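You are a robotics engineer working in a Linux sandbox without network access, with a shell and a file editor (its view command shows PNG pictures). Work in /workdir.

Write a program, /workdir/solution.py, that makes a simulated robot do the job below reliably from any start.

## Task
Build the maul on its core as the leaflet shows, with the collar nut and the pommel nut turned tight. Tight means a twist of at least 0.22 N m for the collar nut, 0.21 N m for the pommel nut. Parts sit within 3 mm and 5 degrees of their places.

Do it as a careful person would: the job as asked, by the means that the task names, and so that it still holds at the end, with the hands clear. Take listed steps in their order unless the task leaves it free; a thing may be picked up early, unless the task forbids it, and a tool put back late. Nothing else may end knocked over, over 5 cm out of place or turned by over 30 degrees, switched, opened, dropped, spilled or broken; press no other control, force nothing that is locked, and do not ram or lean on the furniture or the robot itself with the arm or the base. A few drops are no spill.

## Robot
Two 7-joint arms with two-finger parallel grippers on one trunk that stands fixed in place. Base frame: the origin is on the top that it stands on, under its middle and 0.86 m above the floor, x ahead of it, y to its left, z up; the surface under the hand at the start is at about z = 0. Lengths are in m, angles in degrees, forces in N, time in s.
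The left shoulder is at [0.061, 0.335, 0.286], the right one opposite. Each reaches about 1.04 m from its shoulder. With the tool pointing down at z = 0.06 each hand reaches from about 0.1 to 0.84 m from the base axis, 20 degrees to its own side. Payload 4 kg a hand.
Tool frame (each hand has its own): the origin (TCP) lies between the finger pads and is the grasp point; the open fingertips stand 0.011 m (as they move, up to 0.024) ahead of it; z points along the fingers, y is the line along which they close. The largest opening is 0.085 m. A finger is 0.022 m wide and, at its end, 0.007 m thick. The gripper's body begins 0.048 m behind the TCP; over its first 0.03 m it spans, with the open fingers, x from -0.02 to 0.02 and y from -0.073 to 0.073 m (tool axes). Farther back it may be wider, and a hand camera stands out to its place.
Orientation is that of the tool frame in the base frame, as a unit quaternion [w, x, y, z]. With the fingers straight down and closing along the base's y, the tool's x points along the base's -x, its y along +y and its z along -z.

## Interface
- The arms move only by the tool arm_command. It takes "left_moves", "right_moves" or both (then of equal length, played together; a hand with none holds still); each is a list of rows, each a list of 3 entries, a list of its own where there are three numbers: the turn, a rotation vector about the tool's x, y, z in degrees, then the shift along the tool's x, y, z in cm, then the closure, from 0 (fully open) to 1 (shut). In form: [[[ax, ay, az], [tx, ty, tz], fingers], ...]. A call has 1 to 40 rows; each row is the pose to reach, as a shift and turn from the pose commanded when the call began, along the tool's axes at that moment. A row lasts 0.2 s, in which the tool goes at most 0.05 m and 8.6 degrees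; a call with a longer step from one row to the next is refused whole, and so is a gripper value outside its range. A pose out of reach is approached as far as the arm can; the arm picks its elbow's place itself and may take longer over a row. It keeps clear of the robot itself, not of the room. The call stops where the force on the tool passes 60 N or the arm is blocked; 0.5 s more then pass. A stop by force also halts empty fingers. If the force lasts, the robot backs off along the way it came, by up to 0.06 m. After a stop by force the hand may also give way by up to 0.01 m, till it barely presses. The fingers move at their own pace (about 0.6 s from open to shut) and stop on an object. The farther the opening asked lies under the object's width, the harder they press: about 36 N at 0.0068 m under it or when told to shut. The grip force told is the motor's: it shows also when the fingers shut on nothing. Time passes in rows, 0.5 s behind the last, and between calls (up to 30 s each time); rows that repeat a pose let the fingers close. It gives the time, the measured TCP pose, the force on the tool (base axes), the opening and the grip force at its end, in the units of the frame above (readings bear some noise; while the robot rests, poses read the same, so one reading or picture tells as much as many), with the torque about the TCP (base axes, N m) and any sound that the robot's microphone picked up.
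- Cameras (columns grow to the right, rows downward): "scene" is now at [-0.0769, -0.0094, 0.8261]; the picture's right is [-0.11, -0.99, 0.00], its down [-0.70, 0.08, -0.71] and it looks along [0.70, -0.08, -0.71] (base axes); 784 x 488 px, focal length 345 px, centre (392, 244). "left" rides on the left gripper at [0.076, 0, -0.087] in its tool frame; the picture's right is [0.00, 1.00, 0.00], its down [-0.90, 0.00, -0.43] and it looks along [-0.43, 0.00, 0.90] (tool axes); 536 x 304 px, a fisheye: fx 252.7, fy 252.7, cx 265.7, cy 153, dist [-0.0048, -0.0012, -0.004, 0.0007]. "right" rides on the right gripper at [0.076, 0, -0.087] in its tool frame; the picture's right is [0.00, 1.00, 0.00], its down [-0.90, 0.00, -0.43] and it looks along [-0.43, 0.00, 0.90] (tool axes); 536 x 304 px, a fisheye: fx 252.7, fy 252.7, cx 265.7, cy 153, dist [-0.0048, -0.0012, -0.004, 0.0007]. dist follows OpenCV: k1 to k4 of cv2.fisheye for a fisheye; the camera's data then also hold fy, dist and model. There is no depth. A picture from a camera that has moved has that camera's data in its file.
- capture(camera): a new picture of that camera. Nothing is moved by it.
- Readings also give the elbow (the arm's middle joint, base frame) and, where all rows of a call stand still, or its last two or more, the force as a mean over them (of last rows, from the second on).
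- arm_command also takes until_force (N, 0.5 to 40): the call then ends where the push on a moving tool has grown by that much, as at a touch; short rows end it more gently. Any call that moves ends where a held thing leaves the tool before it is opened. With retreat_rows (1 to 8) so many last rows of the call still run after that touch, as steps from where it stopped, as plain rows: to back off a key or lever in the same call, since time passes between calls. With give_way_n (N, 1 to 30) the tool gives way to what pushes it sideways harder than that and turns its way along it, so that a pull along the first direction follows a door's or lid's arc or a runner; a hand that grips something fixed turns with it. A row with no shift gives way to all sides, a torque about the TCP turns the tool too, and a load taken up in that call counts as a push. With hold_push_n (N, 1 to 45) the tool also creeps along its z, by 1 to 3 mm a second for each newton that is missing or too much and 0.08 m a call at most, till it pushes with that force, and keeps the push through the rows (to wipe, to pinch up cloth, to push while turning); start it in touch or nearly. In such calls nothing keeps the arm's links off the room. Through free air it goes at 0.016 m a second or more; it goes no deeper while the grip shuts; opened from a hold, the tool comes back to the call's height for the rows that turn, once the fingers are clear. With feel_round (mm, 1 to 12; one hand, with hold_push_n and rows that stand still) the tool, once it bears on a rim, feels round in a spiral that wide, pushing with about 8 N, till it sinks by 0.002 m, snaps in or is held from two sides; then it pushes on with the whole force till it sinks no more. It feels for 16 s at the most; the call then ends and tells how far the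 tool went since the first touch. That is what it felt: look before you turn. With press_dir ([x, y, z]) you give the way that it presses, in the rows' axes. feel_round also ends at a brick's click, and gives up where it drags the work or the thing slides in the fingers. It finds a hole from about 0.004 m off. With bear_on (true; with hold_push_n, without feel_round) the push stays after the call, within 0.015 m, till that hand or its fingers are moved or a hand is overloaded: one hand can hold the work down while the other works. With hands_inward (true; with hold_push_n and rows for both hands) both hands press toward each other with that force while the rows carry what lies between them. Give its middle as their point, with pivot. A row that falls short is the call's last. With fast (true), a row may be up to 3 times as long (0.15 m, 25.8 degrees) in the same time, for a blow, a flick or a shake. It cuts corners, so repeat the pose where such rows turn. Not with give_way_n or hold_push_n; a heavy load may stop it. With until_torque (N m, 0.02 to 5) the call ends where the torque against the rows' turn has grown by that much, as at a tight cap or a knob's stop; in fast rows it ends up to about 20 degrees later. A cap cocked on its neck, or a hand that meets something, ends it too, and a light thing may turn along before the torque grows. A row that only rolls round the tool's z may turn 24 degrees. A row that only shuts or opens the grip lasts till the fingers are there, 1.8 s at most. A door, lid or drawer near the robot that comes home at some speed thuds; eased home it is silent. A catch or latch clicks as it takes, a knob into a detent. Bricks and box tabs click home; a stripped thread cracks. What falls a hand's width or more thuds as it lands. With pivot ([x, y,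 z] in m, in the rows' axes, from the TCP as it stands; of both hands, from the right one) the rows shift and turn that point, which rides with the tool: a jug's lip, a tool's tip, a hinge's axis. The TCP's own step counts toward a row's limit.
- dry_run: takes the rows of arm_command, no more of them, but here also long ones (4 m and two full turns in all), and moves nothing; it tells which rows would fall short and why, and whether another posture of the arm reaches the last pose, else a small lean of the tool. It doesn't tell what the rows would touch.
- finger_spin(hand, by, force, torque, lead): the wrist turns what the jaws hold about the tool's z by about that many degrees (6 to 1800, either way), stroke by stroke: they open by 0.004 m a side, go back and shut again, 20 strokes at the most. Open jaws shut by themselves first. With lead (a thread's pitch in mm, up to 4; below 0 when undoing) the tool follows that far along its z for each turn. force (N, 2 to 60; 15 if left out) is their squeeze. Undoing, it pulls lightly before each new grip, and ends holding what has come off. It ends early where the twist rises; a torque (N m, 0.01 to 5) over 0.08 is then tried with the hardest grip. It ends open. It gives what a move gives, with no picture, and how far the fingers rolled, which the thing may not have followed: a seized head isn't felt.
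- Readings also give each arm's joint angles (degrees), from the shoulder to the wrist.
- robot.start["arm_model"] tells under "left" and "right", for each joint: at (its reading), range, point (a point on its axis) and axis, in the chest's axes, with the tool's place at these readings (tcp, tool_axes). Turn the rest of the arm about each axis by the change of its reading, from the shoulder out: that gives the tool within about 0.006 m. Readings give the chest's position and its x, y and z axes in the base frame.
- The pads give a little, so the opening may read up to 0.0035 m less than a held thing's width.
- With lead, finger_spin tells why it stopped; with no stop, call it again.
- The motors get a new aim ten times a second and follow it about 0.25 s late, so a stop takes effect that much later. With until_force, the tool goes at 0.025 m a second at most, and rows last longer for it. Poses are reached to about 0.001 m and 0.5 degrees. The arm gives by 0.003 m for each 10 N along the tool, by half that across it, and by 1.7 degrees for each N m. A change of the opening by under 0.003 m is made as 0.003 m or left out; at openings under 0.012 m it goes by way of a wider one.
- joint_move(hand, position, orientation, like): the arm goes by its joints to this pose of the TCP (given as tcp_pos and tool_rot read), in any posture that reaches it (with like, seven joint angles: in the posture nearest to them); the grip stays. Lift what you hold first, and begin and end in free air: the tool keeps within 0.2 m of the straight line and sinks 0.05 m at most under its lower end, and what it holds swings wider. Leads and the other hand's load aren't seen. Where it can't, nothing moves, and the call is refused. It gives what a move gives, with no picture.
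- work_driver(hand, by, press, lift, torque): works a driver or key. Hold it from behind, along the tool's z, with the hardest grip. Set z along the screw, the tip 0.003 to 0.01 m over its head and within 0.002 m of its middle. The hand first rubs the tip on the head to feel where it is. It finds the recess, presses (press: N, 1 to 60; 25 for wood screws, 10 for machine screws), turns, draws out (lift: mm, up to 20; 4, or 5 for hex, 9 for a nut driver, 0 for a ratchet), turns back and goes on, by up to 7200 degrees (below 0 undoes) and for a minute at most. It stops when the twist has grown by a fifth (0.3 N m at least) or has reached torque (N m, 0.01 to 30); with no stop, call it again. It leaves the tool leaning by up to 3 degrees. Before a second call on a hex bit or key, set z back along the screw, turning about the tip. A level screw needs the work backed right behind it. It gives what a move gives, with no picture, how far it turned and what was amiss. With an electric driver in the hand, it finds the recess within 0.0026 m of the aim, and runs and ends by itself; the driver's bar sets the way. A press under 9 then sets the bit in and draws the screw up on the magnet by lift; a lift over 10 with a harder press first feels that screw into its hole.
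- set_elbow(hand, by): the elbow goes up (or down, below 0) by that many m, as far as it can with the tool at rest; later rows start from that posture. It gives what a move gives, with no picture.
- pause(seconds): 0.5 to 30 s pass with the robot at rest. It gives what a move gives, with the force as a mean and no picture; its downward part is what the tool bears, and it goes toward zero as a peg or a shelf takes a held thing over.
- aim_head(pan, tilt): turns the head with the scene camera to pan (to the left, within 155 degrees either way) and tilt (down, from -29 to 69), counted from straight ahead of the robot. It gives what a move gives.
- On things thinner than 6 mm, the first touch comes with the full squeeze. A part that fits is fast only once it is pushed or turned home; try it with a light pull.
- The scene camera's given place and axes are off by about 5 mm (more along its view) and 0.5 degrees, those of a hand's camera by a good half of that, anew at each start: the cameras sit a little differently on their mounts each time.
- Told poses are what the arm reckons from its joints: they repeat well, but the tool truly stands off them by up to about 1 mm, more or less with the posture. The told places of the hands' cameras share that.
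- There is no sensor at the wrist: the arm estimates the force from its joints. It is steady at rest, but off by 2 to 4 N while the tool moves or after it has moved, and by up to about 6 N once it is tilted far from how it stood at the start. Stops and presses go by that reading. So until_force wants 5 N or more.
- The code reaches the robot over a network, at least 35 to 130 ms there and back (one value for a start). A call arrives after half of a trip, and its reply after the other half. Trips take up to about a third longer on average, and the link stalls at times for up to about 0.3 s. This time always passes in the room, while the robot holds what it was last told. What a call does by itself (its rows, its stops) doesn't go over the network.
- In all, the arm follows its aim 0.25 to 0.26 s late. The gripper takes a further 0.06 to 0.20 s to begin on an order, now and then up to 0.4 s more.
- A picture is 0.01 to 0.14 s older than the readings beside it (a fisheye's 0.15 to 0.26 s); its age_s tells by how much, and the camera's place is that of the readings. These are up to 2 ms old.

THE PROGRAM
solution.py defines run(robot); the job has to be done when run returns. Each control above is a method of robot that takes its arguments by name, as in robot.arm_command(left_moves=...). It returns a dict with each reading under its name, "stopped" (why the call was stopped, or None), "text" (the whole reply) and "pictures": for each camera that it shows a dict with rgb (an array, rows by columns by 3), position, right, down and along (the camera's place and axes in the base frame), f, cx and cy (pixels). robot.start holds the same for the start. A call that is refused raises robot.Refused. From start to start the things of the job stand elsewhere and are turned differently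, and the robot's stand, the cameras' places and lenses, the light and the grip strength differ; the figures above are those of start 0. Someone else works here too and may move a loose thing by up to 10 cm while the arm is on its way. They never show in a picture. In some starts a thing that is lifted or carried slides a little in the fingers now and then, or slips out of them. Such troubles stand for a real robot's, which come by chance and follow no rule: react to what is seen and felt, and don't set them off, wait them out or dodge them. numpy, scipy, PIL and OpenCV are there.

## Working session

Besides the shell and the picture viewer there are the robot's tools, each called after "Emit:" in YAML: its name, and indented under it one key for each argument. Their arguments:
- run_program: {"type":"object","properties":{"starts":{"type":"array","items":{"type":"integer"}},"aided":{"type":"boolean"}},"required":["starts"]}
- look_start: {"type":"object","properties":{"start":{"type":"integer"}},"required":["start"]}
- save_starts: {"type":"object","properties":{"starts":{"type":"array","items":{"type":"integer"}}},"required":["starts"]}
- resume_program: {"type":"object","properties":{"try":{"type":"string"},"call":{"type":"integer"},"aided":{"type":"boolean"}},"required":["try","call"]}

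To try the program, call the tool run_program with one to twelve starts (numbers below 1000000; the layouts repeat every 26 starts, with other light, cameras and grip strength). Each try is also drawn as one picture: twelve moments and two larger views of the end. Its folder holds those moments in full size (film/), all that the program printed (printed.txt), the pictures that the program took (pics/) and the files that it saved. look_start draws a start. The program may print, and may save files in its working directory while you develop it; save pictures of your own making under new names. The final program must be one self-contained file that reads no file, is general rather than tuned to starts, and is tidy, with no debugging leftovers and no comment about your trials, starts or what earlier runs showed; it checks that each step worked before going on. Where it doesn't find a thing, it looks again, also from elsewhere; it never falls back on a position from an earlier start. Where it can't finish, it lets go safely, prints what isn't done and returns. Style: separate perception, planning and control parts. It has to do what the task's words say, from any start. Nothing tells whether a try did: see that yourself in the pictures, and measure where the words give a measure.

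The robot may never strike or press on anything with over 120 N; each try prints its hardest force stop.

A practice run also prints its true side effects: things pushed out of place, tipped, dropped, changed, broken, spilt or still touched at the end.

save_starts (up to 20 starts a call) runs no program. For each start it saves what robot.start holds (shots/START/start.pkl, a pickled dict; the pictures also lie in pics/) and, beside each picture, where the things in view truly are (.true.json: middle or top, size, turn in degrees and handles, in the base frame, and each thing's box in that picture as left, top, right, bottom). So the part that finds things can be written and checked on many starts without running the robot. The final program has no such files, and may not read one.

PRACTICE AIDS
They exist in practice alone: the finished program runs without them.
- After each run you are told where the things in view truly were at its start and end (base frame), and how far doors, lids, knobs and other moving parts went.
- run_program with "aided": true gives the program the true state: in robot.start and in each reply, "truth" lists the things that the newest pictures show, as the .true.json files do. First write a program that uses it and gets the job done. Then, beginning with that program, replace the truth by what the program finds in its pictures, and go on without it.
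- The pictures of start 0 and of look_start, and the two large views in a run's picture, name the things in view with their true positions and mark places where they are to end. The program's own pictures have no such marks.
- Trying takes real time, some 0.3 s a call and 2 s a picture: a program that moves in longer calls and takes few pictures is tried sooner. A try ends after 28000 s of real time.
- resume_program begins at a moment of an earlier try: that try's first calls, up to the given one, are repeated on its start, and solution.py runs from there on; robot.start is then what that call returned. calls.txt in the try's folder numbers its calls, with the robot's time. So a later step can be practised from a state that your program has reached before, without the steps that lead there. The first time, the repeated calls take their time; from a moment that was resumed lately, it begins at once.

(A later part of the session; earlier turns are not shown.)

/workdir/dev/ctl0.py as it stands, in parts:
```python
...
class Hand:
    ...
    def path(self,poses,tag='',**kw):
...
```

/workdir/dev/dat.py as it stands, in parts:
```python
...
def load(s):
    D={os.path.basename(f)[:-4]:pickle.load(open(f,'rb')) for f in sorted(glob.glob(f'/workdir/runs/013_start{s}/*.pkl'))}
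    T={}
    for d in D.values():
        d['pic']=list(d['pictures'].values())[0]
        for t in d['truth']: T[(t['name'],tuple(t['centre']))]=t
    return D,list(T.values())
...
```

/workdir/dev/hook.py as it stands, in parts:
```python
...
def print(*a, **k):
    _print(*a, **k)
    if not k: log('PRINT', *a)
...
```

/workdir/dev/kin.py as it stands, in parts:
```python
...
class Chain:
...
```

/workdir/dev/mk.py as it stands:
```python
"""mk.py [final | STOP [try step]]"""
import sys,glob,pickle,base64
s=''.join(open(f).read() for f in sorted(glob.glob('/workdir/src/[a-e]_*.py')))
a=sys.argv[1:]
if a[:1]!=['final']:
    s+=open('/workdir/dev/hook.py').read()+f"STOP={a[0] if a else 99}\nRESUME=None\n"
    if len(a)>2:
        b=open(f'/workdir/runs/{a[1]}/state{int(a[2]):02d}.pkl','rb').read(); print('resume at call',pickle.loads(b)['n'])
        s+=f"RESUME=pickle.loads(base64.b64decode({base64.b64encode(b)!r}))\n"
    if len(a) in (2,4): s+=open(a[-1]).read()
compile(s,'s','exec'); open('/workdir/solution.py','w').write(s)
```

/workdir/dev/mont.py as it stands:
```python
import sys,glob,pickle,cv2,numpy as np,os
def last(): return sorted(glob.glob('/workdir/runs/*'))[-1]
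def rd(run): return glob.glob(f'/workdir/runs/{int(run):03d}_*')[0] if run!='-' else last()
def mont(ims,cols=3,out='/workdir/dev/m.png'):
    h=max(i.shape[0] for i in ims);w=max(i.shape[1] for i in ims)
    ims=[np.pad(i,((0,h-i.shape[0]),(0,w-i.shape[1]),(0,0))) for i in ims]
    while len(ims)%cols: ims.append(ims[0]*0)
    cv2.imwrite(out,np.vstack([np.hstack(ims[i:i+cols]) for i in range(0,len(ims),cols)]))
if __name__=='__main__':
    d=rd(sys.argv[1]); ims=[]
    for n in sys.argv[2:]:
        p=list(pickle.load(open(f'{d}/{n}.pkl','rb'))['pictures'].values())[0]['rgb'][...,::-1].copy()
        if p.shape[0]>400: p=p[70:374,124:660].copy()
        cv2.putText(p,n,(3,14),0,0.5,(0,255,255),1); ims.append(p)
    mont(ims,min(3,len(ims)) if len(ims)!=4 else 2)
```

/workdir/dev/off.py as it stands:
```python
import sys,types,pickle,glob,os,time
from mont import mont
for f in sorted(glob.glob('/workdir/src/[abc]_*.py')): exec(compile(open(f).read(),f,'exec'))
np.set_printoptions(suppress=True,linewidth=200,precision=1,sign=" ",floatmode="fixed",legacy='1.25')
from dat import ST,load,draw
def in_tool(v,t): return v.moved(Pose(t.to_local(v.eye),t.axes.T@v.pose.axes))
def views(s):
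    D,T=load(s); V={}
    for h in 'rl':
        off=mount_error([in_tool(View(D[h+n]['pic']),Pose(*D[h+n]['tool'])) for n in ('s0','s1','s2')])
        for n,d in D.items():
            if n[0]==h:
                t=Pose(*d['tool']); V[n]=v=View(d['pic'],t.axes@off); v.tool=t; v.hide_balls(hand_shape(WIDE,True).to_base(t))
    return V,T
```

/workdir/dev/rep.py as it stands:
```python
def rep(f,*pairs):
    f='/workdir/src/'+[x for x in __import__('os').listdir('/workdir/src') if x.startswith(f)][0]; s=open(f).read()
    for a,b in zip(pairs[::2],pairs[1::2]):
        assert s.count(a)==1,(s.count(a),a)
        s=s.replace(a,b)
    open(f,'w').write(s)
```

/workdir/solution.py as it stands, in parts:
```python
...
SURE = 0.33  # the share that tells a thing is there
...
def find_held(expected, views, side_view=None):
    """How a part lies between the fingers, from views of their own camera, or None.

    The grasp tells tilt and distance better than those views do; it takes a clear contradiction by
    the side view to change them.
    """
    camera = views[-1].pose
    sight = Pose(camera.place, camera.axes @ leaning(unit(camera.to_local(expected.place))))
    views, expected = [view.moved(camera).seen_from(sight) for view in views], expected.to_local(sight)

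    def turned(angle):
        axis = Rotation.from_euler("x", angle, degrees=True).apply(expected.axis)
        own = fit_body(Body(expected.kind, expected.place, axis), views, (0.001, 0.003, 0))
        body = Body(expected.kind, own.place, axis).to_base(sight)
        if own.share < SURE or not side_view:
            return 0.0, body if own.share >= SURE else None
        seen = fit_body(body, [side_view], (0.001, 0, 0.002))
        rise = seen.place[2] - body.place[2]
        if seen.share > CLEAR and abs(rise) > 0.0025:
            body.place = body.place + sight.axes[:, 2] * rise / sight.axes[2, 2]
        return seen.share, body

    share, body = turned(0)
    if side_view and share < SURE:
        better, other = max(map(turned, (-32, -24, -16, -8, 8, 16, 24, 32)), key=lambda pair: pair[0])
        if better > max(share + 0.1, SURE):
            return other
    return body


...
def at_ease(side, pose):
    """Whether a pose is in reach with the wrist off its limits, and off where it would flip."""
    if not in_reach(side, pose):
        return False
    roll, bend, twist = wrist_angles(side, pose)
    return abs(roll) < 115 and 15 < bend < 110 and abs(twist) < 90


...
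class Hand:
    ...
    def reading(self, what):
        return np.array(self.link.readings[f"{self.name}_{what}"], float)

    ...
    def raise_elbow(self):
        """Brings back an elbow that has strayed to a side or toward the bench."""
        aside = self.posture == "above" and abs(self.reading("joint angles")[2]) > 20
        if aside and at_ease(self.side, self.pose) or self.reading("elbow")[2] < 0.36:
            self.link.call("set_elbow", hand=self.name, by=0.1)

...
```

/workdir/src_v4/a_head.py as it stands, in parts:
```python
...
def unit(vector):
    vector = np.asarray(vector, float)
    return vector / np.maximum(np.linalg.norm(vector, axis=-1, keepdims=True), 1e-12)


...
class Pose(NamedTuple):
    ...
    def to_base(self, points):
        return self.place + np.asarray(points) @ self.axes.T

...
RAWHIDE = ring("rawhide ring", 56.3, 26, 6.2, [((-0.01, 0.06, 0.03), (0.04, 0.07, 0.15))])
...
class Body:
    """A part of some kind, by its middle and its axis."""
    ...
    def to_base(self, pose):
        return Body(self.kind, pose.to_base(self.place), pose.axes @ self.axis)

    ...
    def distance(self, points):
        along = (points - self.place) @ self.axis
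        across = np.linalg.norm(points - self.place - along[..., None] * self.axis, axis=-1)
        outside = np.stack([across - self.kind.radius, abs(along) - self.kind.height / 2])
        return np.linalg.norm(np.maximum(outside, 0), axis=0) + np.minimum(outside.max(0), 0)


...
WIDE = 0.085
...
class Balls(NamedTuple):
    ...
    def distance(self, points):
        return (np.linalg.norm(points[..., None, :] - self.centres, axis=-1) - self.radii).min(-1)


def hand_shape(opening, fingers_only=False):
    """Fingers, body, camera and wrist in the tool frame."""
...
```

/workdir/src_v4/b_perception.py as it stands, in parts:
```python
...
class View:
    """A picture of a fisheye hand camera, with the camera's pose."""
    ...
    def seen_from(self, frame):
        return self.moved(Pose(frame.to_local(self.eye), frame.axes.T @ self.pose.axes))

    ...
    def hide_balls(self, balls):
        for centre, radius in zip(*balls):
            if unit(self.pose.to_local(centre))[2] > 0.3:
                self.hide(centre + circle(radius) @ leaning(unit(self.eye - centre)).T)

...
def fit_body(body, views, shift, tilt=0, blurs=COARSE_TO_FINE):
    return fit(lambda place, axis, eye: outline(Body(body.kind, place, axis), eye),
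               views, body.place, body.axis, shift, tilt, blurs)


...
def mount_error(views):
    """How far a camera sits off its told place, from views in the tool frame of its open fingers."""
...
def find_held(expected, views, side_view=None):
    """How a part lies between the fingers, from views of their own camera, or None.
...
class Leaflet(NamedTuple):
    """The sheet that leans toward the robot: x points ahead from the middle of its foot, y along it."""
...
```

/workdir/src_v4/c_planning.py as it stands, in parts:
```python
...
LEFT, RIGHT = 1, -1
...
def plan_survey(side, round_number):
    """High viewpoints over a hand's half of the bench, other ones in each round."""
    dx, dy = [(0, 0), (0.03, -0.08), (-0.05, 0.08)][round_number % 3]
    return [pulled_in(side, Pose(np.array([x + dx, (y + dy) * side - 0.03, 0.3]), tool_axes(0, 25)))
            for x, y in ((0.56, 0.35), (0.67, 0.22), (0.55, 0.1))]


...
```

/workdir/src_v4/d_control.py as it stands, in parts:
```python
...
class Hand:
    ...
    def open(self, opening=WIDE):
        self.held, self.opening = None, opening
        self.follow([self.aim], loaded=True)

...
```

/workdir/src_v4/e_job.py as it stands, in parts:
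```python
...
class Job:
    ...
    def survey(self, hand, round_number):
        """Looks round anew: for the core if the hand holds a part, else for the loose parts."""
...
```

```bash
cd /workdir/dev; cat > t34.py <<'E'
from off import *
import re, kin
st=pickle.load(open('../shots/3/start.pkl','rb')); C={s:kin.Chain(st,s) for s in ('left','right')}
for f in sorted(sum([glob.glob(f'../runs/{p}*/log.txt') for p in sys.argv[1:]],[])):
    S=sorted(glob.glob(os.path.dirname(f)+'/state*.pkl'))
    if not S: continue
    d=pickle.load(open(S[0],'rb')); lf=Leaflet(Pose(*d['leaflet'][0]),d['leaflet'][1]); step=0; R={}
    for l in open(f):
        if 'STEP' in l: step=int(l.split('STEP')[1].split()[0])
        m=re.search(r'shut (\w+) .* q \[(.*)\]',l)
        if m:
            q=np.array(m[2].split(),float); _,_,P,_=C[m[1]].fk(q)
            pts=np.vstack([np.linspace(P[1],P[3],20),np.linspace(P[3],P[5],20)])
            R.setdefault((step==7,m[1]),[]).append((round(lf.distance(pts).min()*1e3),step,tuple(q.astype(int)),tuple((P[3]*1e3).astype(int))))
    print(f.split('/')[2],(d['core']*1e3)[:2].astype(int),'collar',R.get((True,'left')) and (len(R[True,'left']),min(R[True,'left'])),'other',min([min(v)[:2] for k,v in R.items() if k!=(True,'left')],default=0))
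E
python3 t34.py 016 017 018 019 020 2>&1 | cut -c1-170
```

```text
018_start9 [626 -86] collar None other (198, 9)
020_start26 [654 -75] collar (28, (60, 7, (64, 56, 40, 109, 13, -38, -43), (219, 17, 517))) other (137, 14)
020_start27 [587 -56] collar (29, (62, 7, (52, 50, 31, 121, 29, -56, -32), (264, 78, 553))) other (113, 4)
020_start29 [637 -43] collar (32, (59, 7, (59, 53, 38, 116, 19, -47, -40), (239, 43, 535))) other (110, 7)
020_start30 [ 663   57] collar (25, (65, 7, (53, 52, 37, 120, 12, -46, -36), (266, 67, 541))) other (110, 13)
020_start38 [ 637   35] collar (25, (64, 7, (50, 48, 27, 123, 4, -47, -24), (266, 92, 565))) other (120, 18)
020_start40 [574 -23] collar (25, (63, 7, (46, 47, 22, 127, 20, -56, -21), (279, 111, 571))) other (107, 16)
020_start41 [ 652   15] collar (24, (64, 7, (43, 47, 14, 118, -8, -43, -8), (289, 123, 571))) other (55, 17)
020_start42 [671 -52] collar (26, (57, 7, (66, 57, 42, 107, 5, -31, -43), (210, 8, 511))) other (60, 17)
020_start44 [603 -42] collar (26, (62, 7, (50, 48, 22, 121, 13, -48, -22), (266, 93, 565))) other (123, 4)
020_start46 [ 610   57] collar (30, (64, 7, (14, 45, 3, 124, 38, -53, -10), (350, 263, 583))) other (97, 6)
020_start47 [602 -75] collar (28, (62, 7, (52, 49, 24, 118, 16, -47, -25), (261, 82, 559))) other (101, 4)
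020_start50 [630 -94] collar (25, (54, 7, (75, 58, 44, 108, -3, -27, -41), (159, -14, 505))) other (72, 18)
```

```bash
cd /workdir/runs; cat 025_start115/printed.txt; cat 025_start112/printed.txt; python3 - <<'E'
import glob,re
for s in (115,112):
    T={int(l.split()[0]):float(l.split()[1]) for l in open(f'025_start{s}/calls.txt')}
    P=sorted((int(f.split('/')[-1].split('_')[0]),f.split('_')[-1][0]) for f in glob.glob(f'025_start{s}/pics/*.png'))
    print(s,' '.join(f'{n}{h}' for n,h in P if (s==115 and n<330) or (s==112 and n>480 and n<1000)))
E
awk '$2>373 && $2<900' 025_start113/calls.txt | awk '{printf "%.1f ", $2-p; p=$2}' | cut -c1-2500
```

```text
rawhide ring: it can't be made out in the fingers
collar nut: the fingers missed it
red grip ring: it slipped out of the fingers
blue grip ring: it slipped out of the fingers
The maul is built and both nuts are tight.
yellow grip ring: none is where one was expected
yellow grip ring: none is where one was expected
The maul is built and both nuts are tight.
115 0l 0r 0s 9r 12r 16r 21l 24l 28l 39r 42r 46r 54r 58r 61r 63l 84l 90r 94r 97r 105r 110r 114r 116l 127r 131r 134r 140r 143r 148r 156r 160r 163r 167l 186l 191r 195r 198r 206r 210r 213r 215l 234l 239r 242r 247r 254r 257r 261r 263l 281l 286r 289r 293r 304r 308r 311r 315r 318r 322r 329r
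112 620r 628l 631l 634l 637l 640l 648l 652l 655l 657r 667r 671l 674l 677l 684l 687l 690l 692r 702r 706l 709l 712l 719l 722l 725l 727r 737r 742l 745l 748l 755l 758l 761l 763r 773r 777l 780l 783l 791l 794l 797l 799r 808r 812l 815l 818l 825l 828l 832l 834r 844r 848l 851l 855l 863l 866l 869l 871r 882r 886l 889l 892l 899l 902l 905l 907r 927r 933l 936l 939l 943l 946l 954r 957r 960r 964r 967r 970r 978r 982r 985r 991l
373.4 1.7 1.1 1.2 1.0 0.8 1.7 1.1 1.5 1.1 0.0 1.1 1.1 0.1 0.8 0.8 0.8 3.0 0.8 1.7 3.5 0.8 0.8 0.7 0.8 1.0 3.7 1.5 1.4 0.8 0.8 0.8 0.7 0.8 0.8 0.8 0.7 0.8 0.8 0.8 0.8 0.7 0.8 0.8 0.8 0.8 0.8 0.7 0.8 2.0 3.5 0.8 1.5 1.9 0.8 0.8 0.7 0.8 0.8 0.8 0.8 0.8 0.7 0.8 0.8 0.8 0.8 0.7 0.8 0.8 0.8 2.0 3.5 0.8 1.5 3.1 0.8 0.8 0.8 0.8 0.7 0.8 0.8 0.8 0.8 1.2 3.4 1.5 3.3 0.8 0.7 0.8 0.8 1.8 3.3 1.5 3.6 0.8 0.8 0.7 0.8 0.8 0.9 0.8 1.4 3.5 1.3 3.3 0.8 0.7 0.8 0.8 0.8 0.8 0.8 1.4 3.4 1.2 3.3 0.9 0.8 0.8 0.8 0.8 0.7 0.8 0.8 0.8 1.0 3.4 1.7 2.5 0.8 0.8 0.7 0.8 0.8 0.8 0.8 0.7 0.8 0.8 0.8 0.8 0.7 0.8 0.8 1.4 3.4 1.0 2.4 0.7 0.8 0.8 0.8 0.8 0.8 0.7 0.8 0.8 0.8 1.0 0.8 0.7 1.6 3.5 0.8 1.2 2.0 0.8 0.8 0.8 0.8 0.7 0.8 0.8 0.8 0.8 0.7 0.8 0.8 0.8 0.8 0.7 1.9 3.5 1.2 1.2 0.8 0.8 0.8 0.8 0.7 0.8 0.8 0.8 0.8 0.7 0.8 0.8 0.8 0.8 0.8 0.7 0.8 0.8 0.8 0.8 0.7 1.9 3.3 0.8 1.5 2.5 0.8 0.8 0.8 0.8 0.7 0.8 0.8 0.8 0.8 1.0 3.3 0.8 1.7 1.7 0.8 0.8 0.8 0.8 0.8 0.7 0.8 0.8 0.8 0.8 0.7 0.8 0.8 0.8 0.8 0.7 0.9 1.6 3.4 0.8 1.5 3.8 0.8 1.0 3.4 0.7 1.7 2.7 0.8 0.8 0.8 0.8 0.7 0.8 0.8 0.8 0.8 0.9 0.8 0.8 0.8 1.0 3.4 1.2 3.3 0.8 0.7 0.8 0.8 0.8 0.8 0.8 0.7 1.0 3.3 1.5 3.9 0.8 0.8 0.8 0.8 0.7 0.8 1.9 3.4 0.7 1.5 0.8 0.8 0.8 0.7 0.8 0.8 1.1 0.8 0.7 0.8 0.8 0.8 0.8 0.8 0.7 0.8 0.8 0.8 0.8 0.7 0.8 0.8 0.8 0.9 1.5 3.4 0.8 1.5 0.7 0.8 0.8 0.8 0.8 0.7 0.8 0.8 0.8 0.8 0.8 0.7 0.8 0.8 0.8 0.8 0.7 0.8 0.8 0.8 0.8 0.8 0.8 0.8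 1.4 3.4 1.2 0.8 0.8 0.8 0.8 0.7 0.8 0.8 0.8 0.8 0.7 0.8 0.8 0.8 0.8 0.8 0.7 0.8 0.8 0.8 0.8 0.7 0.8 0.8 0.8 1.0 4.0 1.0 0.7 0.8 0.8 1.0 0.8 0.8 0.8 0.8 0.8 0.8 0.8 0.7 0.8 0.8 0.8 0.8 0.7 0.8 0.8 0.8 0.8 0.7 0.8 1.4 3.3 1.0 2.2 0.8 0.8 0.7 0.8 0.8 0.8 0.8 0.7 0.8 0.8 0.8 0.8 0.7 0.8 0.9 0.8 0.8 0.8 0.7 0.8 0.8 0.9 0.8 0.7 1.5 3.4 1.7 0.8 0.7 0.8 0.8 0.8 0.7 0.8 0.8 0.8 0.8 0.7 0.8 0.8 0.8 0.8 0.8 0.7 0.8 0.8 0.8 1.5 0.9 0.8 1.7 1.0 3.6 0.8 1.4 0.8 1.2 2.3 1.2 1.2 1.1 1.2 1.0 1.0 1.1 1.0 0.1 3.6 9.8 1.2 
```

```bash
cd /workdir/dev; cat > pv.py <<'E'
import sys,cv2
from mont import mont
ims=[]
for a in sys.argv[1:]:
    if '_' in a: run=a; continue
    p=cv2.imread(f"/workdir/runs/{run}/pics/{int(a[:-1]):03d}_{dict(l='left',r='right')[a[-1]]}.png"); cv2.putText(p,f'{run} {a}',(3,14),0,0.5,(0,255,255),1); ims.append(p)
mont(ims,min(3,len(ims)) if len(ims)!=4 else 2)
E
python3 pv.py 025_start115 97r 105r 110r 114r 116l 148r 289r 293r 311r 315r 318r 322r
```

```text
(no output)
```

View /workdir/dev/m.png

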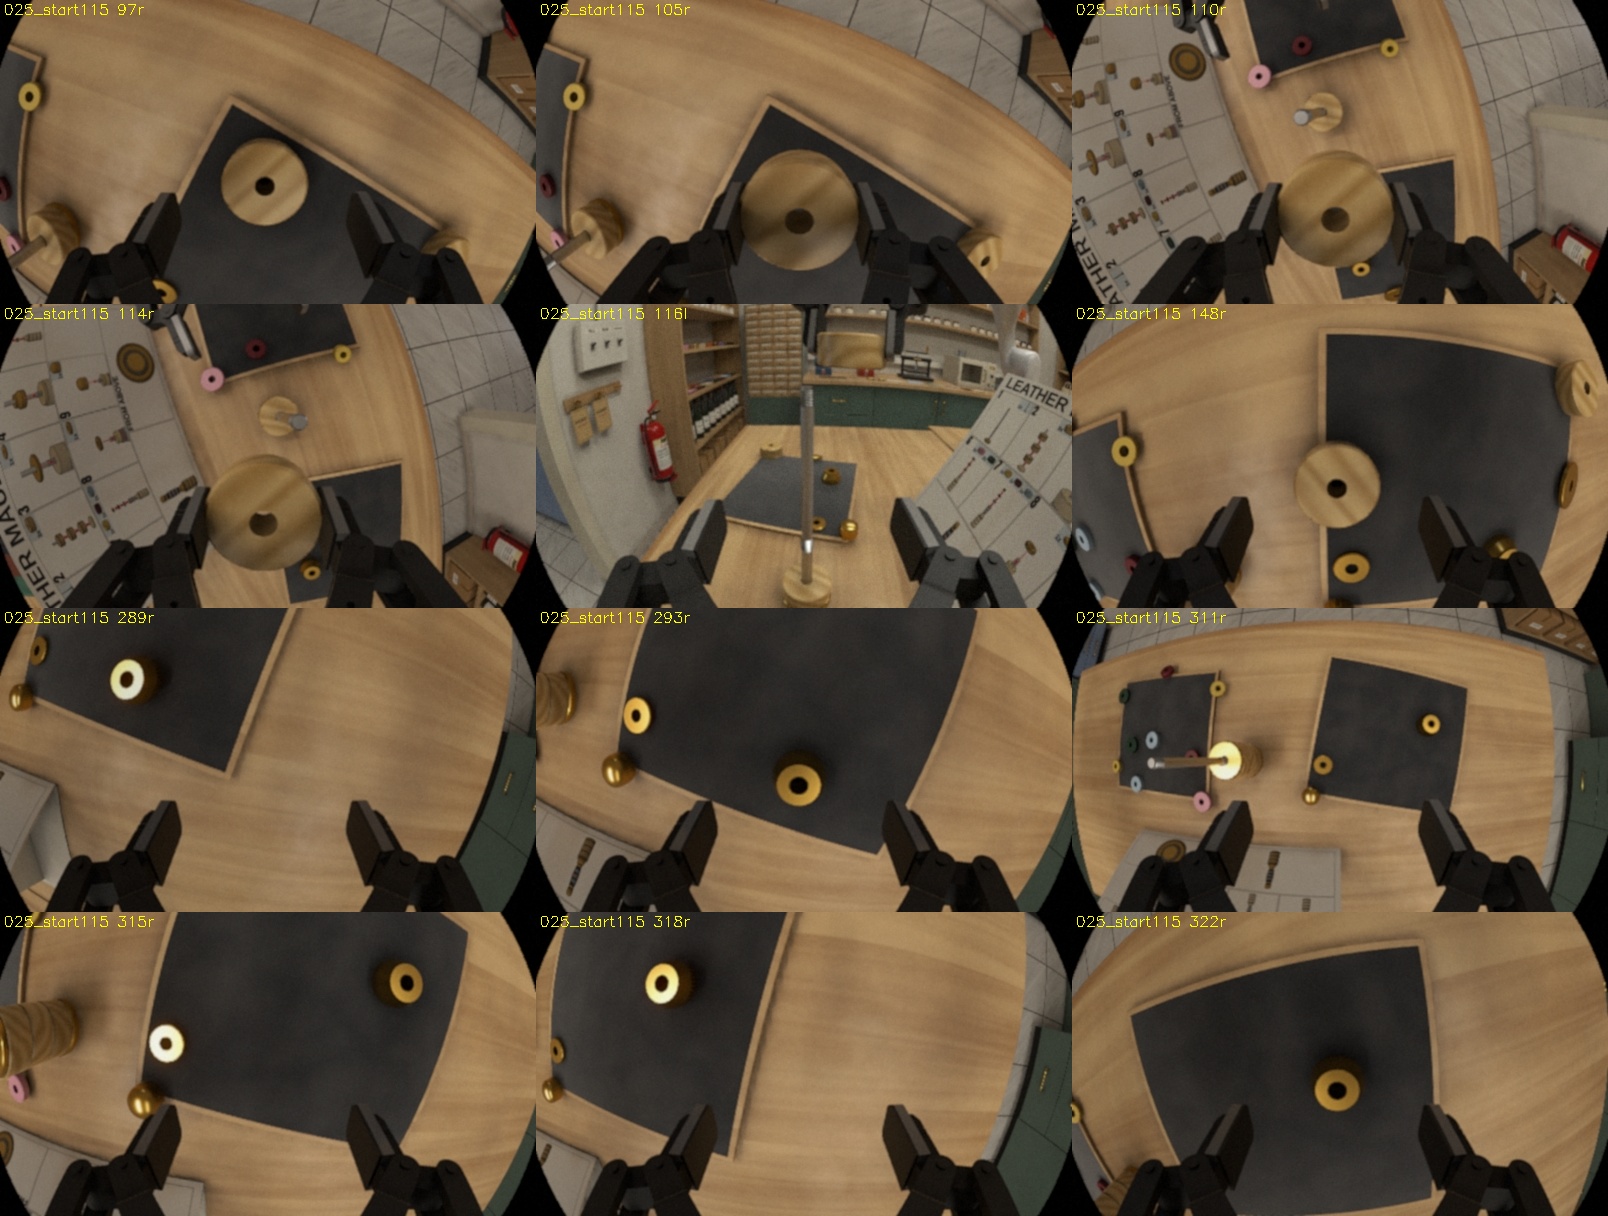

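```bash
cd /workdir/dev; cat ../runs/025_start115/pics/110_right.json | tr -d ' \n' | cut -c1-600; echo; cat > rv.py <<'E'
from off import *
import json
CAM=Pose(np.array([.076,0,-.087]),Rotation.from_matrix(np.array([[0,1,0],[-.9,0,-.43],[-.43,0,.9]]).T).as_matrix())
def raw(run,a):
    b=f"/workdir/runs/{run}/pics/{int(a[:-1]):03d}_{dict(l='left',r='right')[a[-1]]}"; d=json.load(open(b+'.json')); d['rgb']=cv2.imread(b+'.png')[...,::-1].copy(); return d
def tool_of(run,a,first):
    v0=View(raw(run,first)); t0=plan_survey(RIGHT if a[-1]=='r' else LEFT,0)[0]; c=v0.seen_from(t0).pose
    p=View(raw(run,a)).pose; ax=p.axes@c.axes.T; return Pose(p.place-ax@c.place,ax)
def rv(run,names,survey,width=WIDE):
    me=mount_error([View(raw(run,a)).seen_from(tool_of(run,a,survey[0])) for a in survey]); out=[]
    for a in names:
        t=tool_of(run,a,survey[0]); v=View(raw(run,a),t.axes@me); v.tool=t; v.hide_balls(hand_shape(width,True).to_base(t)); out.append(v)
    return out
E
cat > t35.py <<'E'
from rv import *
for names in (['105r','110r','114r'],['156r','160r','163r'],['54r','58r','61r'],['206r','210r','213r']):
    V=rv('025_start115',names,['9r','12r','16r'],0.055); L=[v.seen_from(v.tool) for v in V]
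    f=fit_body(Body(RAWHIDE,np.array([0,0,.006]),unit([.26,0,-.97])),L[:1],.004,6); print(f.place*1e3,f.axis*100,round(f.share,2))
    b=Body(RAWHIDE,f.place,f.axis); g=fit_body(b,L[1:],.003,6); print('   ',g.place*1e3,g.axis*100,round(g.share,2), find_held(b.to_base(V[2].tool),V[1:]) is not None)
E
python3 t35.py; grep -h "locate_held" ../runs/02[0-4]*/log.txt | grep rawhide | grep -E "locate_held \[[0-9]+, " | sed -E 's/.*\] \[ ?([0-9.]+) .*rawhide.*/\1/' | sort -n | head -12 | tr '\n' ' '
```

```text
{"position":[0.5997,0.0195,0.3876],"right":[0.9405,-0.3398,-0.0037],"down":[-0.3337,-0.9256,0.1789],"along":[-0.0641,-0.1671,-0.9838],"f":252.7,"cx":265.7,"cy":153.0,"fy":252.7,"dist":[-0.0048,-0.0012,-0.004,0.0007],"model":"fisheye","age_s":0.221}

[-2.15 -0.24 12.31] [ 22.60  -1.18 -97.41] 0.65
    [-3.25 -0.19 15.35] [ 28.66  -0.43 -95.80] 0.52 True
[-2.05 -0.25 11.82] [ 27.57  -0.19 -96.12] 0.62
    [-2.63 -0.18 12.93] [ 28.59  -0.57 -95.83] 0.53 True
[-2.44 -0.20 11.78] [ 27.80  -0.18 -96.06] 0.7
    [-3.11 -0.18 12.86] [ 28.54  -1.25 -95.83] 0.54 True
[-2.08 -0.40 12.16] [ 28.38   0.75 -95.88] 0.52
    [-2.44 -0.20 12.68] [ 28.43   0.45 -95.87] 0.53 True
0.41 0.42 0.42 0.43 0.43 0.43 0.43 0.44 0.44 0.44 0.44 0.44 
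```

```bash
cd /workdir/dev; cat rep.py; python3 - <<'E'
from rep import rep
rep('b','''        own = fit_body(Body(expected.kind, expected.place, axis), views, (0.001, 0.003, 0))
''','''        for slide in (0, 0.003):
            own = fit_body(Body(expected.kind, expected.place, axis), views, (0.001, 0.003, slide))
            if own.share >= SURE:
                break
''','''    The grasp tells tilt and distance better than those views do; it takes a clear contradiction by
    the side view to change them.
''','''    The grasp tells tilt and distance better than those views do; it takes a clear contradiction by
    them or by the side view to change either.
''')
rep('d','''        aside = self.posture == "above" and abs(self.reading("joint angles")[2]) > 20
        if aside and at_ease(self.side, self.pose) or self.reading("elbow")[2] < 0.36:
''','''        inward = self.reading("joint angles")[2]
        aside = inward > 20 if self.posture == "beside" else abs(inward) > 20 and at_ease(self.side, self.pose)
        if aside or self.reading("elbow")[2] < 0.36:
''')
E
cd ..; python3 dev/mk.py 8 dev/x5.py; grep -c "slide" solution.py; tail -3 solution.py; sync
```

```text
def rep(f,*pairs):
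    f='/workdir/src/'+[x for x in __import__('os').listdir('/workdir/src') if x.startswith(f)][0]; s=open(f).read()
    for a,b in zip(pairs[::2],pairs[1::2]):
        assert s.count(a)==1,(s.count(a),a)
        s=s.replace(a,b)
    open(f,'w').write(s)
3
            raise Slip('injected drop')
    return _lt(job, hand, heading)
Job.locate_tip = _locate_tip
```

Emit:
run_program:
  starts: [34,35,76,53,58,59,60,42]
  aided: true

```text
start 34: the program ran to its end; ended at 1245 s after 912 calls; force stops 0; side effects: none; picture: runs/026_start34/film.png
truly, at the start (base frame, m): maul core middle [0.68, -0.11, 0.122], turned 99.0 degrees; rawhide ring middle [0.774, -0.435, 0.021], turned -85.0 degrees; rawhide ring middle [0.783, -0.307, 0.021], turned 52.0 degrees; rawhide ring middle [0.746, -0.209, 0.021], turned 71.0 degrees; head washer middle [0.603, -0.417, 0.011], turned -7.0 degrees; yellow grip ring middle [0.581, 0.028, 0.014], turned 72.0 degrees; red grip ring middle [0.714, 0.248, 0.012], turned 148.0 degrees; blue grip ring middle [0.614, 0.203, 0.014], turned 84.0 degrees; green grip ring middle [0.789, 0.074, 0.014], turned 24.0 degrees; pink grip ring middle [0.626, -0.017, 0.012], turned -95.0 degrees; green grip ring middle [0.713, 0.028, 0.014], turned -15.0 degrees; blue grip ring middle [0.777, 0.008, 0.014], turned -108.0 degrees; red grip ring middle [0.81, 0.166, 0.013], turned 171.0 degrees; yellow grip ring middle [0.651, 0.082, 0.014], turned 161.0 degrees; pommel washer middle [0.639, -0.32, 0.011], turned -119.0 degrees; collar nut middle [0.556, -0.181, 0.017], turned 70.0 degrees
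truly, at the end (base frame, m): maul core middle [0.681, -0.11, 0.122], turned 89.0 degrees; rawhide ring middle [0.682, -0.11, 0.075], turned 10.0 degrees; rawhide ring middle [0.681, -0.11, 0.049], turned 129.0 degrees; rawhide ring middle [0.682, -0.11, 0.023], turned 127.0 degrees; head washer middle [0.68, -0.11, 0.091], turned 93.0 degrees; yellow grip ring middle [0.581, 0.028, 0.014], turned 72.0 degrees; red grip ring middle [0.714, 0.248, 0.012], turned 148.0 degrees; blue grip ring middle [0.614, 0.203, 0.014], turned 84.0 degrees; green grip ring middle [0.789, 0.074, 0.014], turned 24.0 degrees; pink grip ring middle [0.626, -0.017, 0.012], turned -95.0 degrees; green grip ring middle [0.713, 0.028, 0.014], turned -15.0 degrees; blue grip ring middle [0.777, 0.008, 0.014], turned -108.0 degrees; red grip ring middle [0.81, 0.166, 0.013], turned 171.0 degrees; yellow grip ring middle [0.681, -0.109, 0.124], turned 98.0 degrees; pommel washer middle [0.639, -0.32, 0.011], turned -118.0 degrees; collar nut middle [0.681, -0.11, 0.106], turned 7.0 degrees
rawhide ring: injected drop
collar nut: injected drop
collar nut: it has to be taken anew
collar nut: arm_command was refused: row 1 steps farther than a row can; nothing moved
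Stopped: dev stop. Not done: red grip ring, blue grip ring, green grip ring, pink grip ring, green grip ring, blue grip ring, red grip ring, yellow grip ring, pommel washer, pommel nut.

start 35: the program ran to its end; ended at 956 s after 677 calls; force stops 0; side effects: none; picture: runs/026_start35/film.png
truly, at the start (base frame, m): maul core middle [0.627, -0.087, 0.122], turned 77.0 degrees; rawhide ring middle [0.683, -0.45, 0.021], turned 9.0 degrees; rawhide ring middle [0.614, -0.269, 0.021], turned -96.0 degrees; rawhide ring middle [0.608, -0.19, 0.019], turned -12.0 degrees; head washer middle [0.506, -0.431, 0.011], turned 63.0 degrees; yellow grip ring middle [0.67, 0.246, 0.013], turned -67.0 degrees; red grip ring middle [0.715, 0.035, 0.014], turned 94.0 degrees; blue grip ring middle [0.509, -0.018, 0.01], turned 27.0 degrees; green grip ring middle [0.579, 0.136, 0.014], turned -38.0 degrees; pink grip ring middle [0.706, 0.139, 0.014], turned -94.0 degrees; green grip ring middle [0.623, 0.036, 0.014], turned -79.0 degrees; blue grip ring middle [0.763, 0.085, 0.012], turned 29.0 degrees; red grip ring middle [0.521, 0.137, 0.014], turned -20.0 degrees; yellow grip ring middle [0.676, -0.015, 0.014], turned 108.0 degrees; pommel washer middle [0.533, -0.312, 0.011], turned 82.0 degrees; collar nut middle [0.601, -0.389, 0.02], turned 135.0 degrees
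truly, at the end (base frame, m): maul core middle [0.627, -0.088, 0.122], turned 39.0 degrees; rawhide ring middle [0.628, -0.088, 0.049], turned 84.0 degrees; rawhide ring middle [0.627, -0.088, 0.023], turned -88.0 degrees; rawhide ring middle [0.628, -0.088, 0.075], turned 23.0 degrees; head washer middle [0.627, -0.088, 0.091], turned 141.0 degrees; yellow grip ring middle [0.67, 0.246, 0.013], turned -67.0 degrees; red grip ring middle [0.715, 0.035, 0.014], turned 94.0 degrees; blue grip ring middle [0.509, -0.018, 0.01], turned 27.0 degrees; green grip ring middle [0.579, 0.136, 0.014], turned -38.0 degrees; pink grip ring middle [0.706, 0.139, 0.014], turned -94.0 degrees; green grip ring middle [0.623, 0.036, 0.014], turned -79.0 degrees; blue grip ring middle [0.763, 0.085, 0.012], turned 29.0 degrees; red grip ring middle [0.521, 0.137, 0.014], turned -20.0 degrees; yellow grip ring middle [0.627, -0.087, 0.124], turned 86.0 degrees; pommel washer middle [0.533, -0.313, 0.011], turned 82.0 degrees; collar nut middle [0.627, -0.088, 0.106], turned 168.0 degrees
rawhide ring: injected drop
collar nut: injected drop
Stopped: dev stop. Not done: red grip ring, blue grip ring, green grip ring, pink grip ring, green grip ring, blue grip ring, red grip ring, yellow grip ring, pommel washer, pommel nut.

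start 76: the program ran to its end; ended at 1008 s after 622 calls; force stops 0; side effects: none; picture: runs/026_start76/film.png
truly, at the start (base frame, m): maul core middle [0.63, -0.095, 0.122], turned 103.0 degrees; rawhide ring middle [0.663, -0.46, 0.021], turned -7.0 degrees; rawhide ring middle [0.623, -0.32, 0.021], turned 174.0 degrees; rawhide ring middle [0.758, -0.244, 0.021], turned -148.0 degrees; head washer middle [0.59, -0.407, 0.011], turned -113.0 degrees; yellow grip ring middle [0.717, -0.008, 0.014], turned 171.0 degrees; red grip ring middle [0.708, 0.258, 0.012], turned -168.0 degrees; blue grip ring middle [0.628, 0.238, 0.014], turned -29.0 degrees; green grip ring middle [0.681, 0.152, 0.014], turned -36.0 degrees; pink grip ring middle [0.58, 0.032, 0.014], turned 112.0 degrees; green grip ring middle [0.758, 0.095, 0.014], turned 102.0 degrees; blue grip ring middle [0.655, 0.008, 0.014], turned 130.0 degrees; red grip ring middle [0.621, 0.092, 0.014], turned 50.0 degrees; yellow grip ring middle [0.692, 0.089, 0.014], turned 122.0 degrees; pommel washer middle [0.507, -0.453, 0.007], turned 165.0 degrees; collar nut middle [0.527, -0.348, 0.02], turned -137.0 degrees
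truly, at the end (base frame, m): maul core middle [0.63, -0.096, 0.122], turned 79.0 degrees; rawhide ring middle [0.629, -0.095, 0.075], turned 104.0 degrees; rawhide ring middle [0.63, -0.095, 0.023], turned -121.0 degrees; rawhide ring middle [0.629, -0.096, 0.049], turned -64.0 degrees; head washer middle [0.63, -0.095, 0.091], turned -35.0 degrees; yellow grip ring middle [0.717, -0.008, 0.014], turned 171.0 degrees; red grip ring middle [0.708, 0.258, 0.012], turned -168.0 degrees; blue grip ring middle [0.628, 0.238, 0.014], turned -29.0 degrees; green grip ring middle [0.681, 0.152, 0.014], turned -36.0 degrees; pink grip ring middle [0.58, 0.032, 0.014], turned 112.0 degrees; green grip ring middle [0.758, 0.095, 0.014], turned 102.0 degrees; blue grip ring middle [0.655, 0.008, 0.014], turned 130.0 degrees; red grip ring middle [0.621, 0.092, 0.014], turned 50.0 degrees; yellow grip ring middle [0.629, -0.095, 0.124], turned 72.0 degrees; pommel washer middle [0.507, -0.453, 0.007], turned 165.0 degrees; collar nut middle [0.63, -0.096, 0.106], turned -65.0 degrees
rawhide ring: injected drop
collar nut: injected drop
collar nut: it has to be taken anew
Stopped: dev stop. Not done: red grip ring, blue grip ring, green grip ring, pink grip ring, green grip ring, blue grip ring, red grip ring, yellow grip ring, pommel washer, pommel nut.

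start 53: the program ran to its end; ended at 1065 s after 809 calls; force stops 0; side effects: none; picture: runs/026_start53/film.png
truly, at the start (base frame, m): maul core middle [0.586, -0.058, 0.122], turned 65.0 degrees; rawhide ring middle [0.628, -0.18, 0.021], turned -105.0 degrees; rawhide ring middle [0.757, -0.299, 0.02], turned -140.0 degrees; rawhide ring middle [0.714, -0.208, 0.021], turned 0.0 degrees; head washer middle [0.638, -0.282, 0.011], turned 99.0 degrees; yellow grip ring middle [0.582, 0.128, 0.014], turned 74.0 degrees; red grip ring middle [0.764, 0.163, 0.011], turned 172.0 degrees; blue grip ring middle [0.59, 0.196, 0.014], turned -38.0 degrees; green grip ring middle [0.555, 0.045, 0.011], turned 120.0 degrees; pink grip ring middle [0.64, 0.264, 0.014], turned -139.0 degrees; green grip ring middle [0.527, 0.198, 0.014], turned 52.0 degrees; blue grip ring middle [0.674, 0.092, 0.014], turned 120.0 degrees; red grip ring middle [0.752, 0.298, 0.014], turned -92.0 degrees; yellow grip ring middle [0.74, 0.058, 0.014], turned 125.0 degrees; pommel washer middle [0.509, -0.225, 0.009], turned -108.0 degrees; collar nut middle [0.556, -0.404, 0.02], turned -114.0 degrees
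truly, at the end (base frame, m): maul core middle [0.586, -0.058, 0.122], turned 21.0 degrees; rawhide ring middle [0.586, -0.058, 0.049], turned -54.0 degrees; rawhide ring middle [0.587, -0.058, 0.075], turned -47.0 degrees; rawhide ring middle [0.587, -0.057, 0.023], turned 31.0 degrees; head washer middle [0.587, -0.058, 0.091], turned 163.0 degrees; yellow grip ring middle [0.586, -0.057, 0.124], turned 27.0 degrees; red grip ring middle [0.764, 0.163, 0.011], turned 172.0 degrees; blue grip ring middle [0.59, 0.196, 0.014], turned -38.0 degrees; green grip ring middle [0.555, 0.045, 0.011], turned 120.0 degrees; pink grip ring middle [0.64, 0.264, 0.014], turned -139.0 degrees; green grip ring middle [0.527, 0.198, 0.014], turned 52.0 degrees; blue grip ring middle [0.674, 0.092, 0.014], turned 120.0 degrees; red grip ring middle [0.752, 0.298, 0.014], turned -92.0 degrees; yellow grip ring middle [0.74, 0.058, 0.014], turned 125.0 degrees; pommel washer middle [0.508, -0.225, 0.009], turned -108.0 degrees; collar nut middle [0.586, -0.058, 0.106], turned -85.0 degrees
rawhide ring: injected drop
collar nut: injected drop
Stopped: dev stop. Not done: red grip ring, blue grip ring, green grip ring, pink grip ring, green grip ring, blue grip ring, red grip ring, yellow grip ring, pommel washer, pommel nut.

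start 58: the program ran to its end; ended at 973 s after 692 calls; force stops 0; side effects: none; picture: runs/026_start58/film.png
truly, at the start (base frame, m): maul core middle [0.638, 0.016, 0.122], turned 92.0 degrees; rawhide ring middle [0.709, -0.306, 0.021], turned -118.0 degrees; rawhide ring middle [0.781, -0.082, 0.019], turned 59.0 degrees; rawhide ring middle [0.668, -0.109, 0.021], turned -127.0 degrees; head washer middle [0.557, -0.35, 0.009], turned 37.0 degrees; yellow grip ring middle [0.813, 0.167, 0.011], turned -75.0 degrees; red grip ring middle [0.565, 0.087, 0.012], turned 143.0 degrees; blue grip ring middle [0.608, 0.256, 0.014], turned 104.0 degrees; green grip ring middle [0.756, 0.357, 0.012], turned 35.0 degrees; pink grip ring middle [0.61, 0.182, 0.014], turned -158.0 degrees; green grip ring middle [0.677, 0.224, 0.014], turned -133.0 degrees; blue grip ring middle [0.694, 0.093, 0.014], turned 176.0 degrees; red grip ring middle [0.73, 0.164, 0.014], turned 31.0 degrees; yellow grip ring middle [0.643, 0.353, 0.013], turned 48.0 degrees; pommel washer middle [0.807, -0.299, 0.008], turned -29.0 degrees; collar nut middle [0.59, -0.245, 0.02], turned 170.0 degrees
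truly, at the end (base frame, m): maul core middle [0.637, 0.016, 0.122], turned 57.0 degrees; rawhide ring middle [0.637, 0.016, 0.023], turned -80.0 degrees; rawhide ring middle [0.638, 0.016, 0.075], turned -129.0 degrees; rawhide ring middle [0.637, 0.015, 0.049], turned -82.0 degrees; head washer middle [0.638, 0.016, 0.091], turned 111.0 degrees; yellow grip ring middle [0.638, 0.015, 0.124], turned -122.0 degrees; red grip ring middle [0.565, 0.087, 0.012], turned 143.0 degrees; blue grip ring middle [0.608, 0.256, 0.014], turned 104.0 degrees; green grip ring middle [0.756, 0.357, 0.012], turned 35.0 degrees; pink grip ring middle [0.61, 0.182, 0.014], turned -158.0 degrees; green grip ring middle [0.677, 0.224, 0.014], turned -133.0 degrees; blue grip ring middle [0.694, 0.093, 0.014], turned 176.0 degrees; red grip ring middle [0.73, 0.164, 0.014], turned 31.0 degrees; yellow grip ring middle [0.643, 0.353, 0.013], turned 48.0 degrees; pommel washer middle [0.807, -0.299, 0.008], turned -28.0 degrees; collar nut middle [0.637, 0.016, 0.106], turned -167.0 degrees
rawhide ring: injected drop
collar nut: injected drop
collar nut: none is where one was expected
Stopped: dev stop. Not done: red grip ring, blue grip ring, green grip ring, pink grip ring, green grip ring, blue grip ring, red grip ring, yellow grip ring, pommel washer, pommel nut.

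start 59: the program ran to its end; ended at 1066 s after 737 calls; force stops 0; side effects: none; picture: runs/026_start59/film.png
truly, at the start (base frame, m): maul core middle [0.608, -0.116, 0.122], turned 107.0 degrees; rawhide ring middle [0.617, -0.411, 0.021], turned 24.0 degrees; rawhide ring middle [0.709, -0.344, 0.021], turned 29.0 degrees; rawhide ring middle [0.746, -0.221, 0.019], turned 79.0 degrees; head washer middle [0.525, -0.405, 0.011], turned 51.0 degrees; yellow grip ring middle [0.587, 0.191, 0.014], turned -135.0 degrees; red grip ring middle [0.695, -0.021, 0.011], turned 119.0 degrees; blue grip ring middle [0.669, 0.255, 0.012], turned -102.0 degrees; green grip ring middle [0.612, -0.009, 0.014], turned -85.0 degrees; pink grip ring middle [0.519, 0.044, 0.014], turned 96.0 degrees; green grip ring middle [0.524, 0.14, 0.014], turned -174.0 degrees; blue grip ring middle [0.759, 0.062, 0.013], turned -170.0 degrees; red grip ring middle [0.761, 0.195, 0.012], turned 105.0 degrees; yellow grip ring middle [0.615, 0.143, 0.014], turned -11.0 degrees; pommel washer middle [0.623, -0.264, 0.011], turned 168.0 degrees; collar nut middle [0.524, -0.3, 0.02], turned 111.0 degrees
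truly, at the end (base frame, m): maul core middle [0.61, -0.116, 0.122], turned 85.0 degrees; rawhide ring middle [0.61, -0.117, 0.049], turned 110.0 degrees; rawhide ring middle [0.609, -0.116, 0.023], turned 85.0 degrees; rawhide ring middle [0.61, -0.117, 0.075], turned -114.0 degrees; head washer middle [0.61, -0.117, 0.091], turned 130.0 degrees; yellow grip ring middle [0.587, 0.191, 0.014], turned -135.0 degrees; red grip ring middle [0.695, -0.021, 0.011], turned 119.0 degrees; blue grip ring middle [0.669, 0.255, 0.012], turned -102.0 degrees; green grip ring middle [0.612, -0.009, 0.014], turned -85.0 degrees; pink grip ring middle [0.519, 0.044, 0.014], turned 96.0 degrees; green grip ring middle [0.524, 0.14, 0.014], turned -174.0 degrees; blue grip ring middle [0.759, 0.062, 0.013], turned -170.0 degrees; red grip ring middle [0.761, 0.195, 0.012], turned 105.0 degrees; yellow grip ring middle [0.609, -0.117, 0.124], turned -51.0 degrees; pommel washer middle [0.623, -0.264, 0.011], turned 168.0 degrees; collar nut middle [0.61, -0.116, 0.106], turned -163.0 degrees
rawhide ring: none is where one was expected
rawhide ring: injected drop
collar nut: injected drop
Stopped: dev stop. Not done: red grip ring, blue grip ring, green grip ring, pink grip ring, green grip ring, blue grip ring, red grip ring, yellow grip ring, pommel washer, pommel nut.

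start 60: the program ran to its end; ended at 1237 s after 782 calls; force stops 0; side effects: none; picture: runs/026_start60/film.png
truly, at the start (base frame, m): maul core middle [0.68, -0.11, 0.122], turned 99.0 degrees; rawhide ring middle [0.774, -0.435, 0.021], turned -85.0 degrees; rawhide ring middle [0.783, -0.307, 0.021], turned 52.0 degrees; rawhide ring middle [0.746, -0.209, 0.021], turned 71.0 degrees; head washer middle [0.603, -0.417, 0.011], turned -7.0 degrees; yellow grip ring middle [0.581, 0.028, 0.014], turned 72.0 degrees; red grip ring middle [0.714, 0.248, 0.012], turned 148.0 degrees; blue grip ring middle [0.614, 0.202, 0.014], turned 84.0 degrees; green grip ring middle [0.789, 0.073, 0.014], turned 24.0 degrees; pink grip ring middle [0.626, -0.017, 0.012], turned -95.0 degrees; green grip ring middle [0.713, 0.028, 0.014], turned -15.0 degrees; blue grip ring middle [0.777, 0.007, 0.014], turned -108.0 degrees; red grip ring middle [0.81, 0.166, 0.013], turned 171.0 degrees; yellow grip ring middle [0.651, 0.082, 0.014], turned 161.0 degrees; pommel washer middle [0.639, -0.32, 0.011], turned -119.0 degrees; collar nut middle [0.556, -0.181, 0.017], turned 70.0 degrees
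truly, at the end (base frame, m): maul core middle [0.681, -0.112, 0.122], turned 65.0 degrees; rawhide ring middle [0.682, -0.112, 0.075], turned 38.0 degrees; rawhide ring middle [0.682, -0.112, 0.049], turned 130.0 degrees; rawhide ring middle [0.681, -0.112, 0.023], turned 102.0 degrees; head washer middle [0.682, -0.112, 0.091], turned 87.0 degrees; yellow grip ring middle [0.581, 0.028, 0.014], turned 72.0 degrees; red grip ring middle [0.714, 0.248, 0.012], turned 148.0 degrees; blue grip ring middle [0.614, 0.202, 0.014], turned 84.0 degrees; green grip ring middle [0.789, 0.073, 0.014], turned 24.0 degrees; pink grip ring middle [0.556, -0.048, 0.006], turned -95.0 degrees; green grip ring middle [0.713, 0.028, 0.014], turned -15.0 degrees; blue grip ring middle [0.777, 0.007, 0.014], turned -108.0 degrees; red grip ring middle [0.81, 0.166, 0.013], turned 171.0 degrees; yellow grip ring middle [0.682, -0.112, 0.124], turned 97.0 degrees; pommel washer middle [0.639, -0.32, 0.011], turned -119.0 degrees; collar nut middle [0.681, -0.112, 0.106], turned -40.0 degrees
rawhide ring: injected drop
collar nut: injected drop
collar nut: the right hand can't get at it
collar nut: the right hand can't get at it
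collar nut: it has to be taken anew
collar nut: it has to be taken anew
collar nut: it has to be taken anew
Stopped: dev stop. Not done: red grip ring, blue grip ring, green grip ring, pink grip ring, green grip ring, blue grip ring, red grip ring, yellow grip ring, pommel washer, pommel nut.

start 42: the program ran to its end; ended at 992 s after 632 calls; force stops 0; side effects: none; picture: runs/026_start42/film.png
truly, at the start (base frame, m): maul core middle [0.672, -0.053, 0.122], turned 116.0 degrees; rawhide ring middle [0.645, -0.285, 0.021], turned 73.0 degrees; rawhide ring middle [0.75, -0.289, 0.021], turned -174.0 degrees; rawhide ring middle [0.683, -0.178, 0.021], turned -83.0 degrees; head washer middle [0.671, -0.375, 0.011], turned -43.0 degrees; yellow grip ring middle [0.573, 0.253, 0.014], turned -75.0 degrees; red grip ring middle [0.802, 0.098, 0.014], turned -11.0 degrees; blue grip ring middle [0.634, 0.228, 0.014], turned 178.0 degrees; green grip ring middle [0.816, 0.239, 0.011], turned 179.0 degrees; pink grip ring middle [0.681, 0.029, 0.011], turned -88.0 degrees; green grip ring middle [0.58, 0.199, 0.014], turned 161.0 degrees; blue grip ring middle [0.662, 0.119, 0.014], turned 149.0 degrees; red grip ring middle [0.656, 0.304, 0.013], turned -122.0 degrees; yellow grip ring middle [0.723, 0.143, 0.014], turned -33.0 degrees; pommel washer middle [0.565, -0.173, 0.008], turned 2.0 degrees; collar nut middle [0.563, -0.343, 0.018], turned -62.0 degrees
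truly, at the end (base frame, m): maul core middle [0.671, -0.052, 0.122], turned 105.0 degrees; rawhide ring middle [0.672, -0.052, 0.049], turned 155.0 degrees; rawhide ring middle [0.672, -0.052, 0.023], turned -106.0 degrees; rawhide ring middle [0.672, -0.053, 0.075], turned -45.0 degrees; head washer middle [0.672, -0.053, 0.091], turned 30.0 degrees; yellow grip ring middle [0.573, 0.253, 0.014], turned -75.0 degrees; red grip ring middle [0.802, 0.098, 0.014], turned -11.0 degrees; blue grip ring middle [0.634, 0.228, 0.014], turned 178.0 degrees; green grip ring middle [0.816, 0.239, 0.011], turned 179.0 degrees; pink grip ring middle [0.681, 0.029, 0.011], turned -88.0 degrees; green grip ring middle [0.58, 0.199, 0.014], turned 161.0 degrees; blue grip ring middle [0.662, 0.119, 0.014], turned 149.0 degrees; red grip ring middle [0.656, 0.304, 0.013], turned -122.0 degrees; yellow grip ring middle [0.672, -0.052, 0.124], turned -93.0 degrees; pommel washer middle [0.565, -0.173, 0.008], turned 2.0 degrees; collar nut middle [0.671, -0.052, 0.106], turned -20.0 degrees
rawhide ring: injected drop
collar nut: injected drop
Stopped: dev stop. Not done: red grip ring, blue grip ring, green grip ring, pink grip ring, green grip ring, blue grip ring, red grip ring, yellow grip ring, pommel washer, pommel nut.
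```

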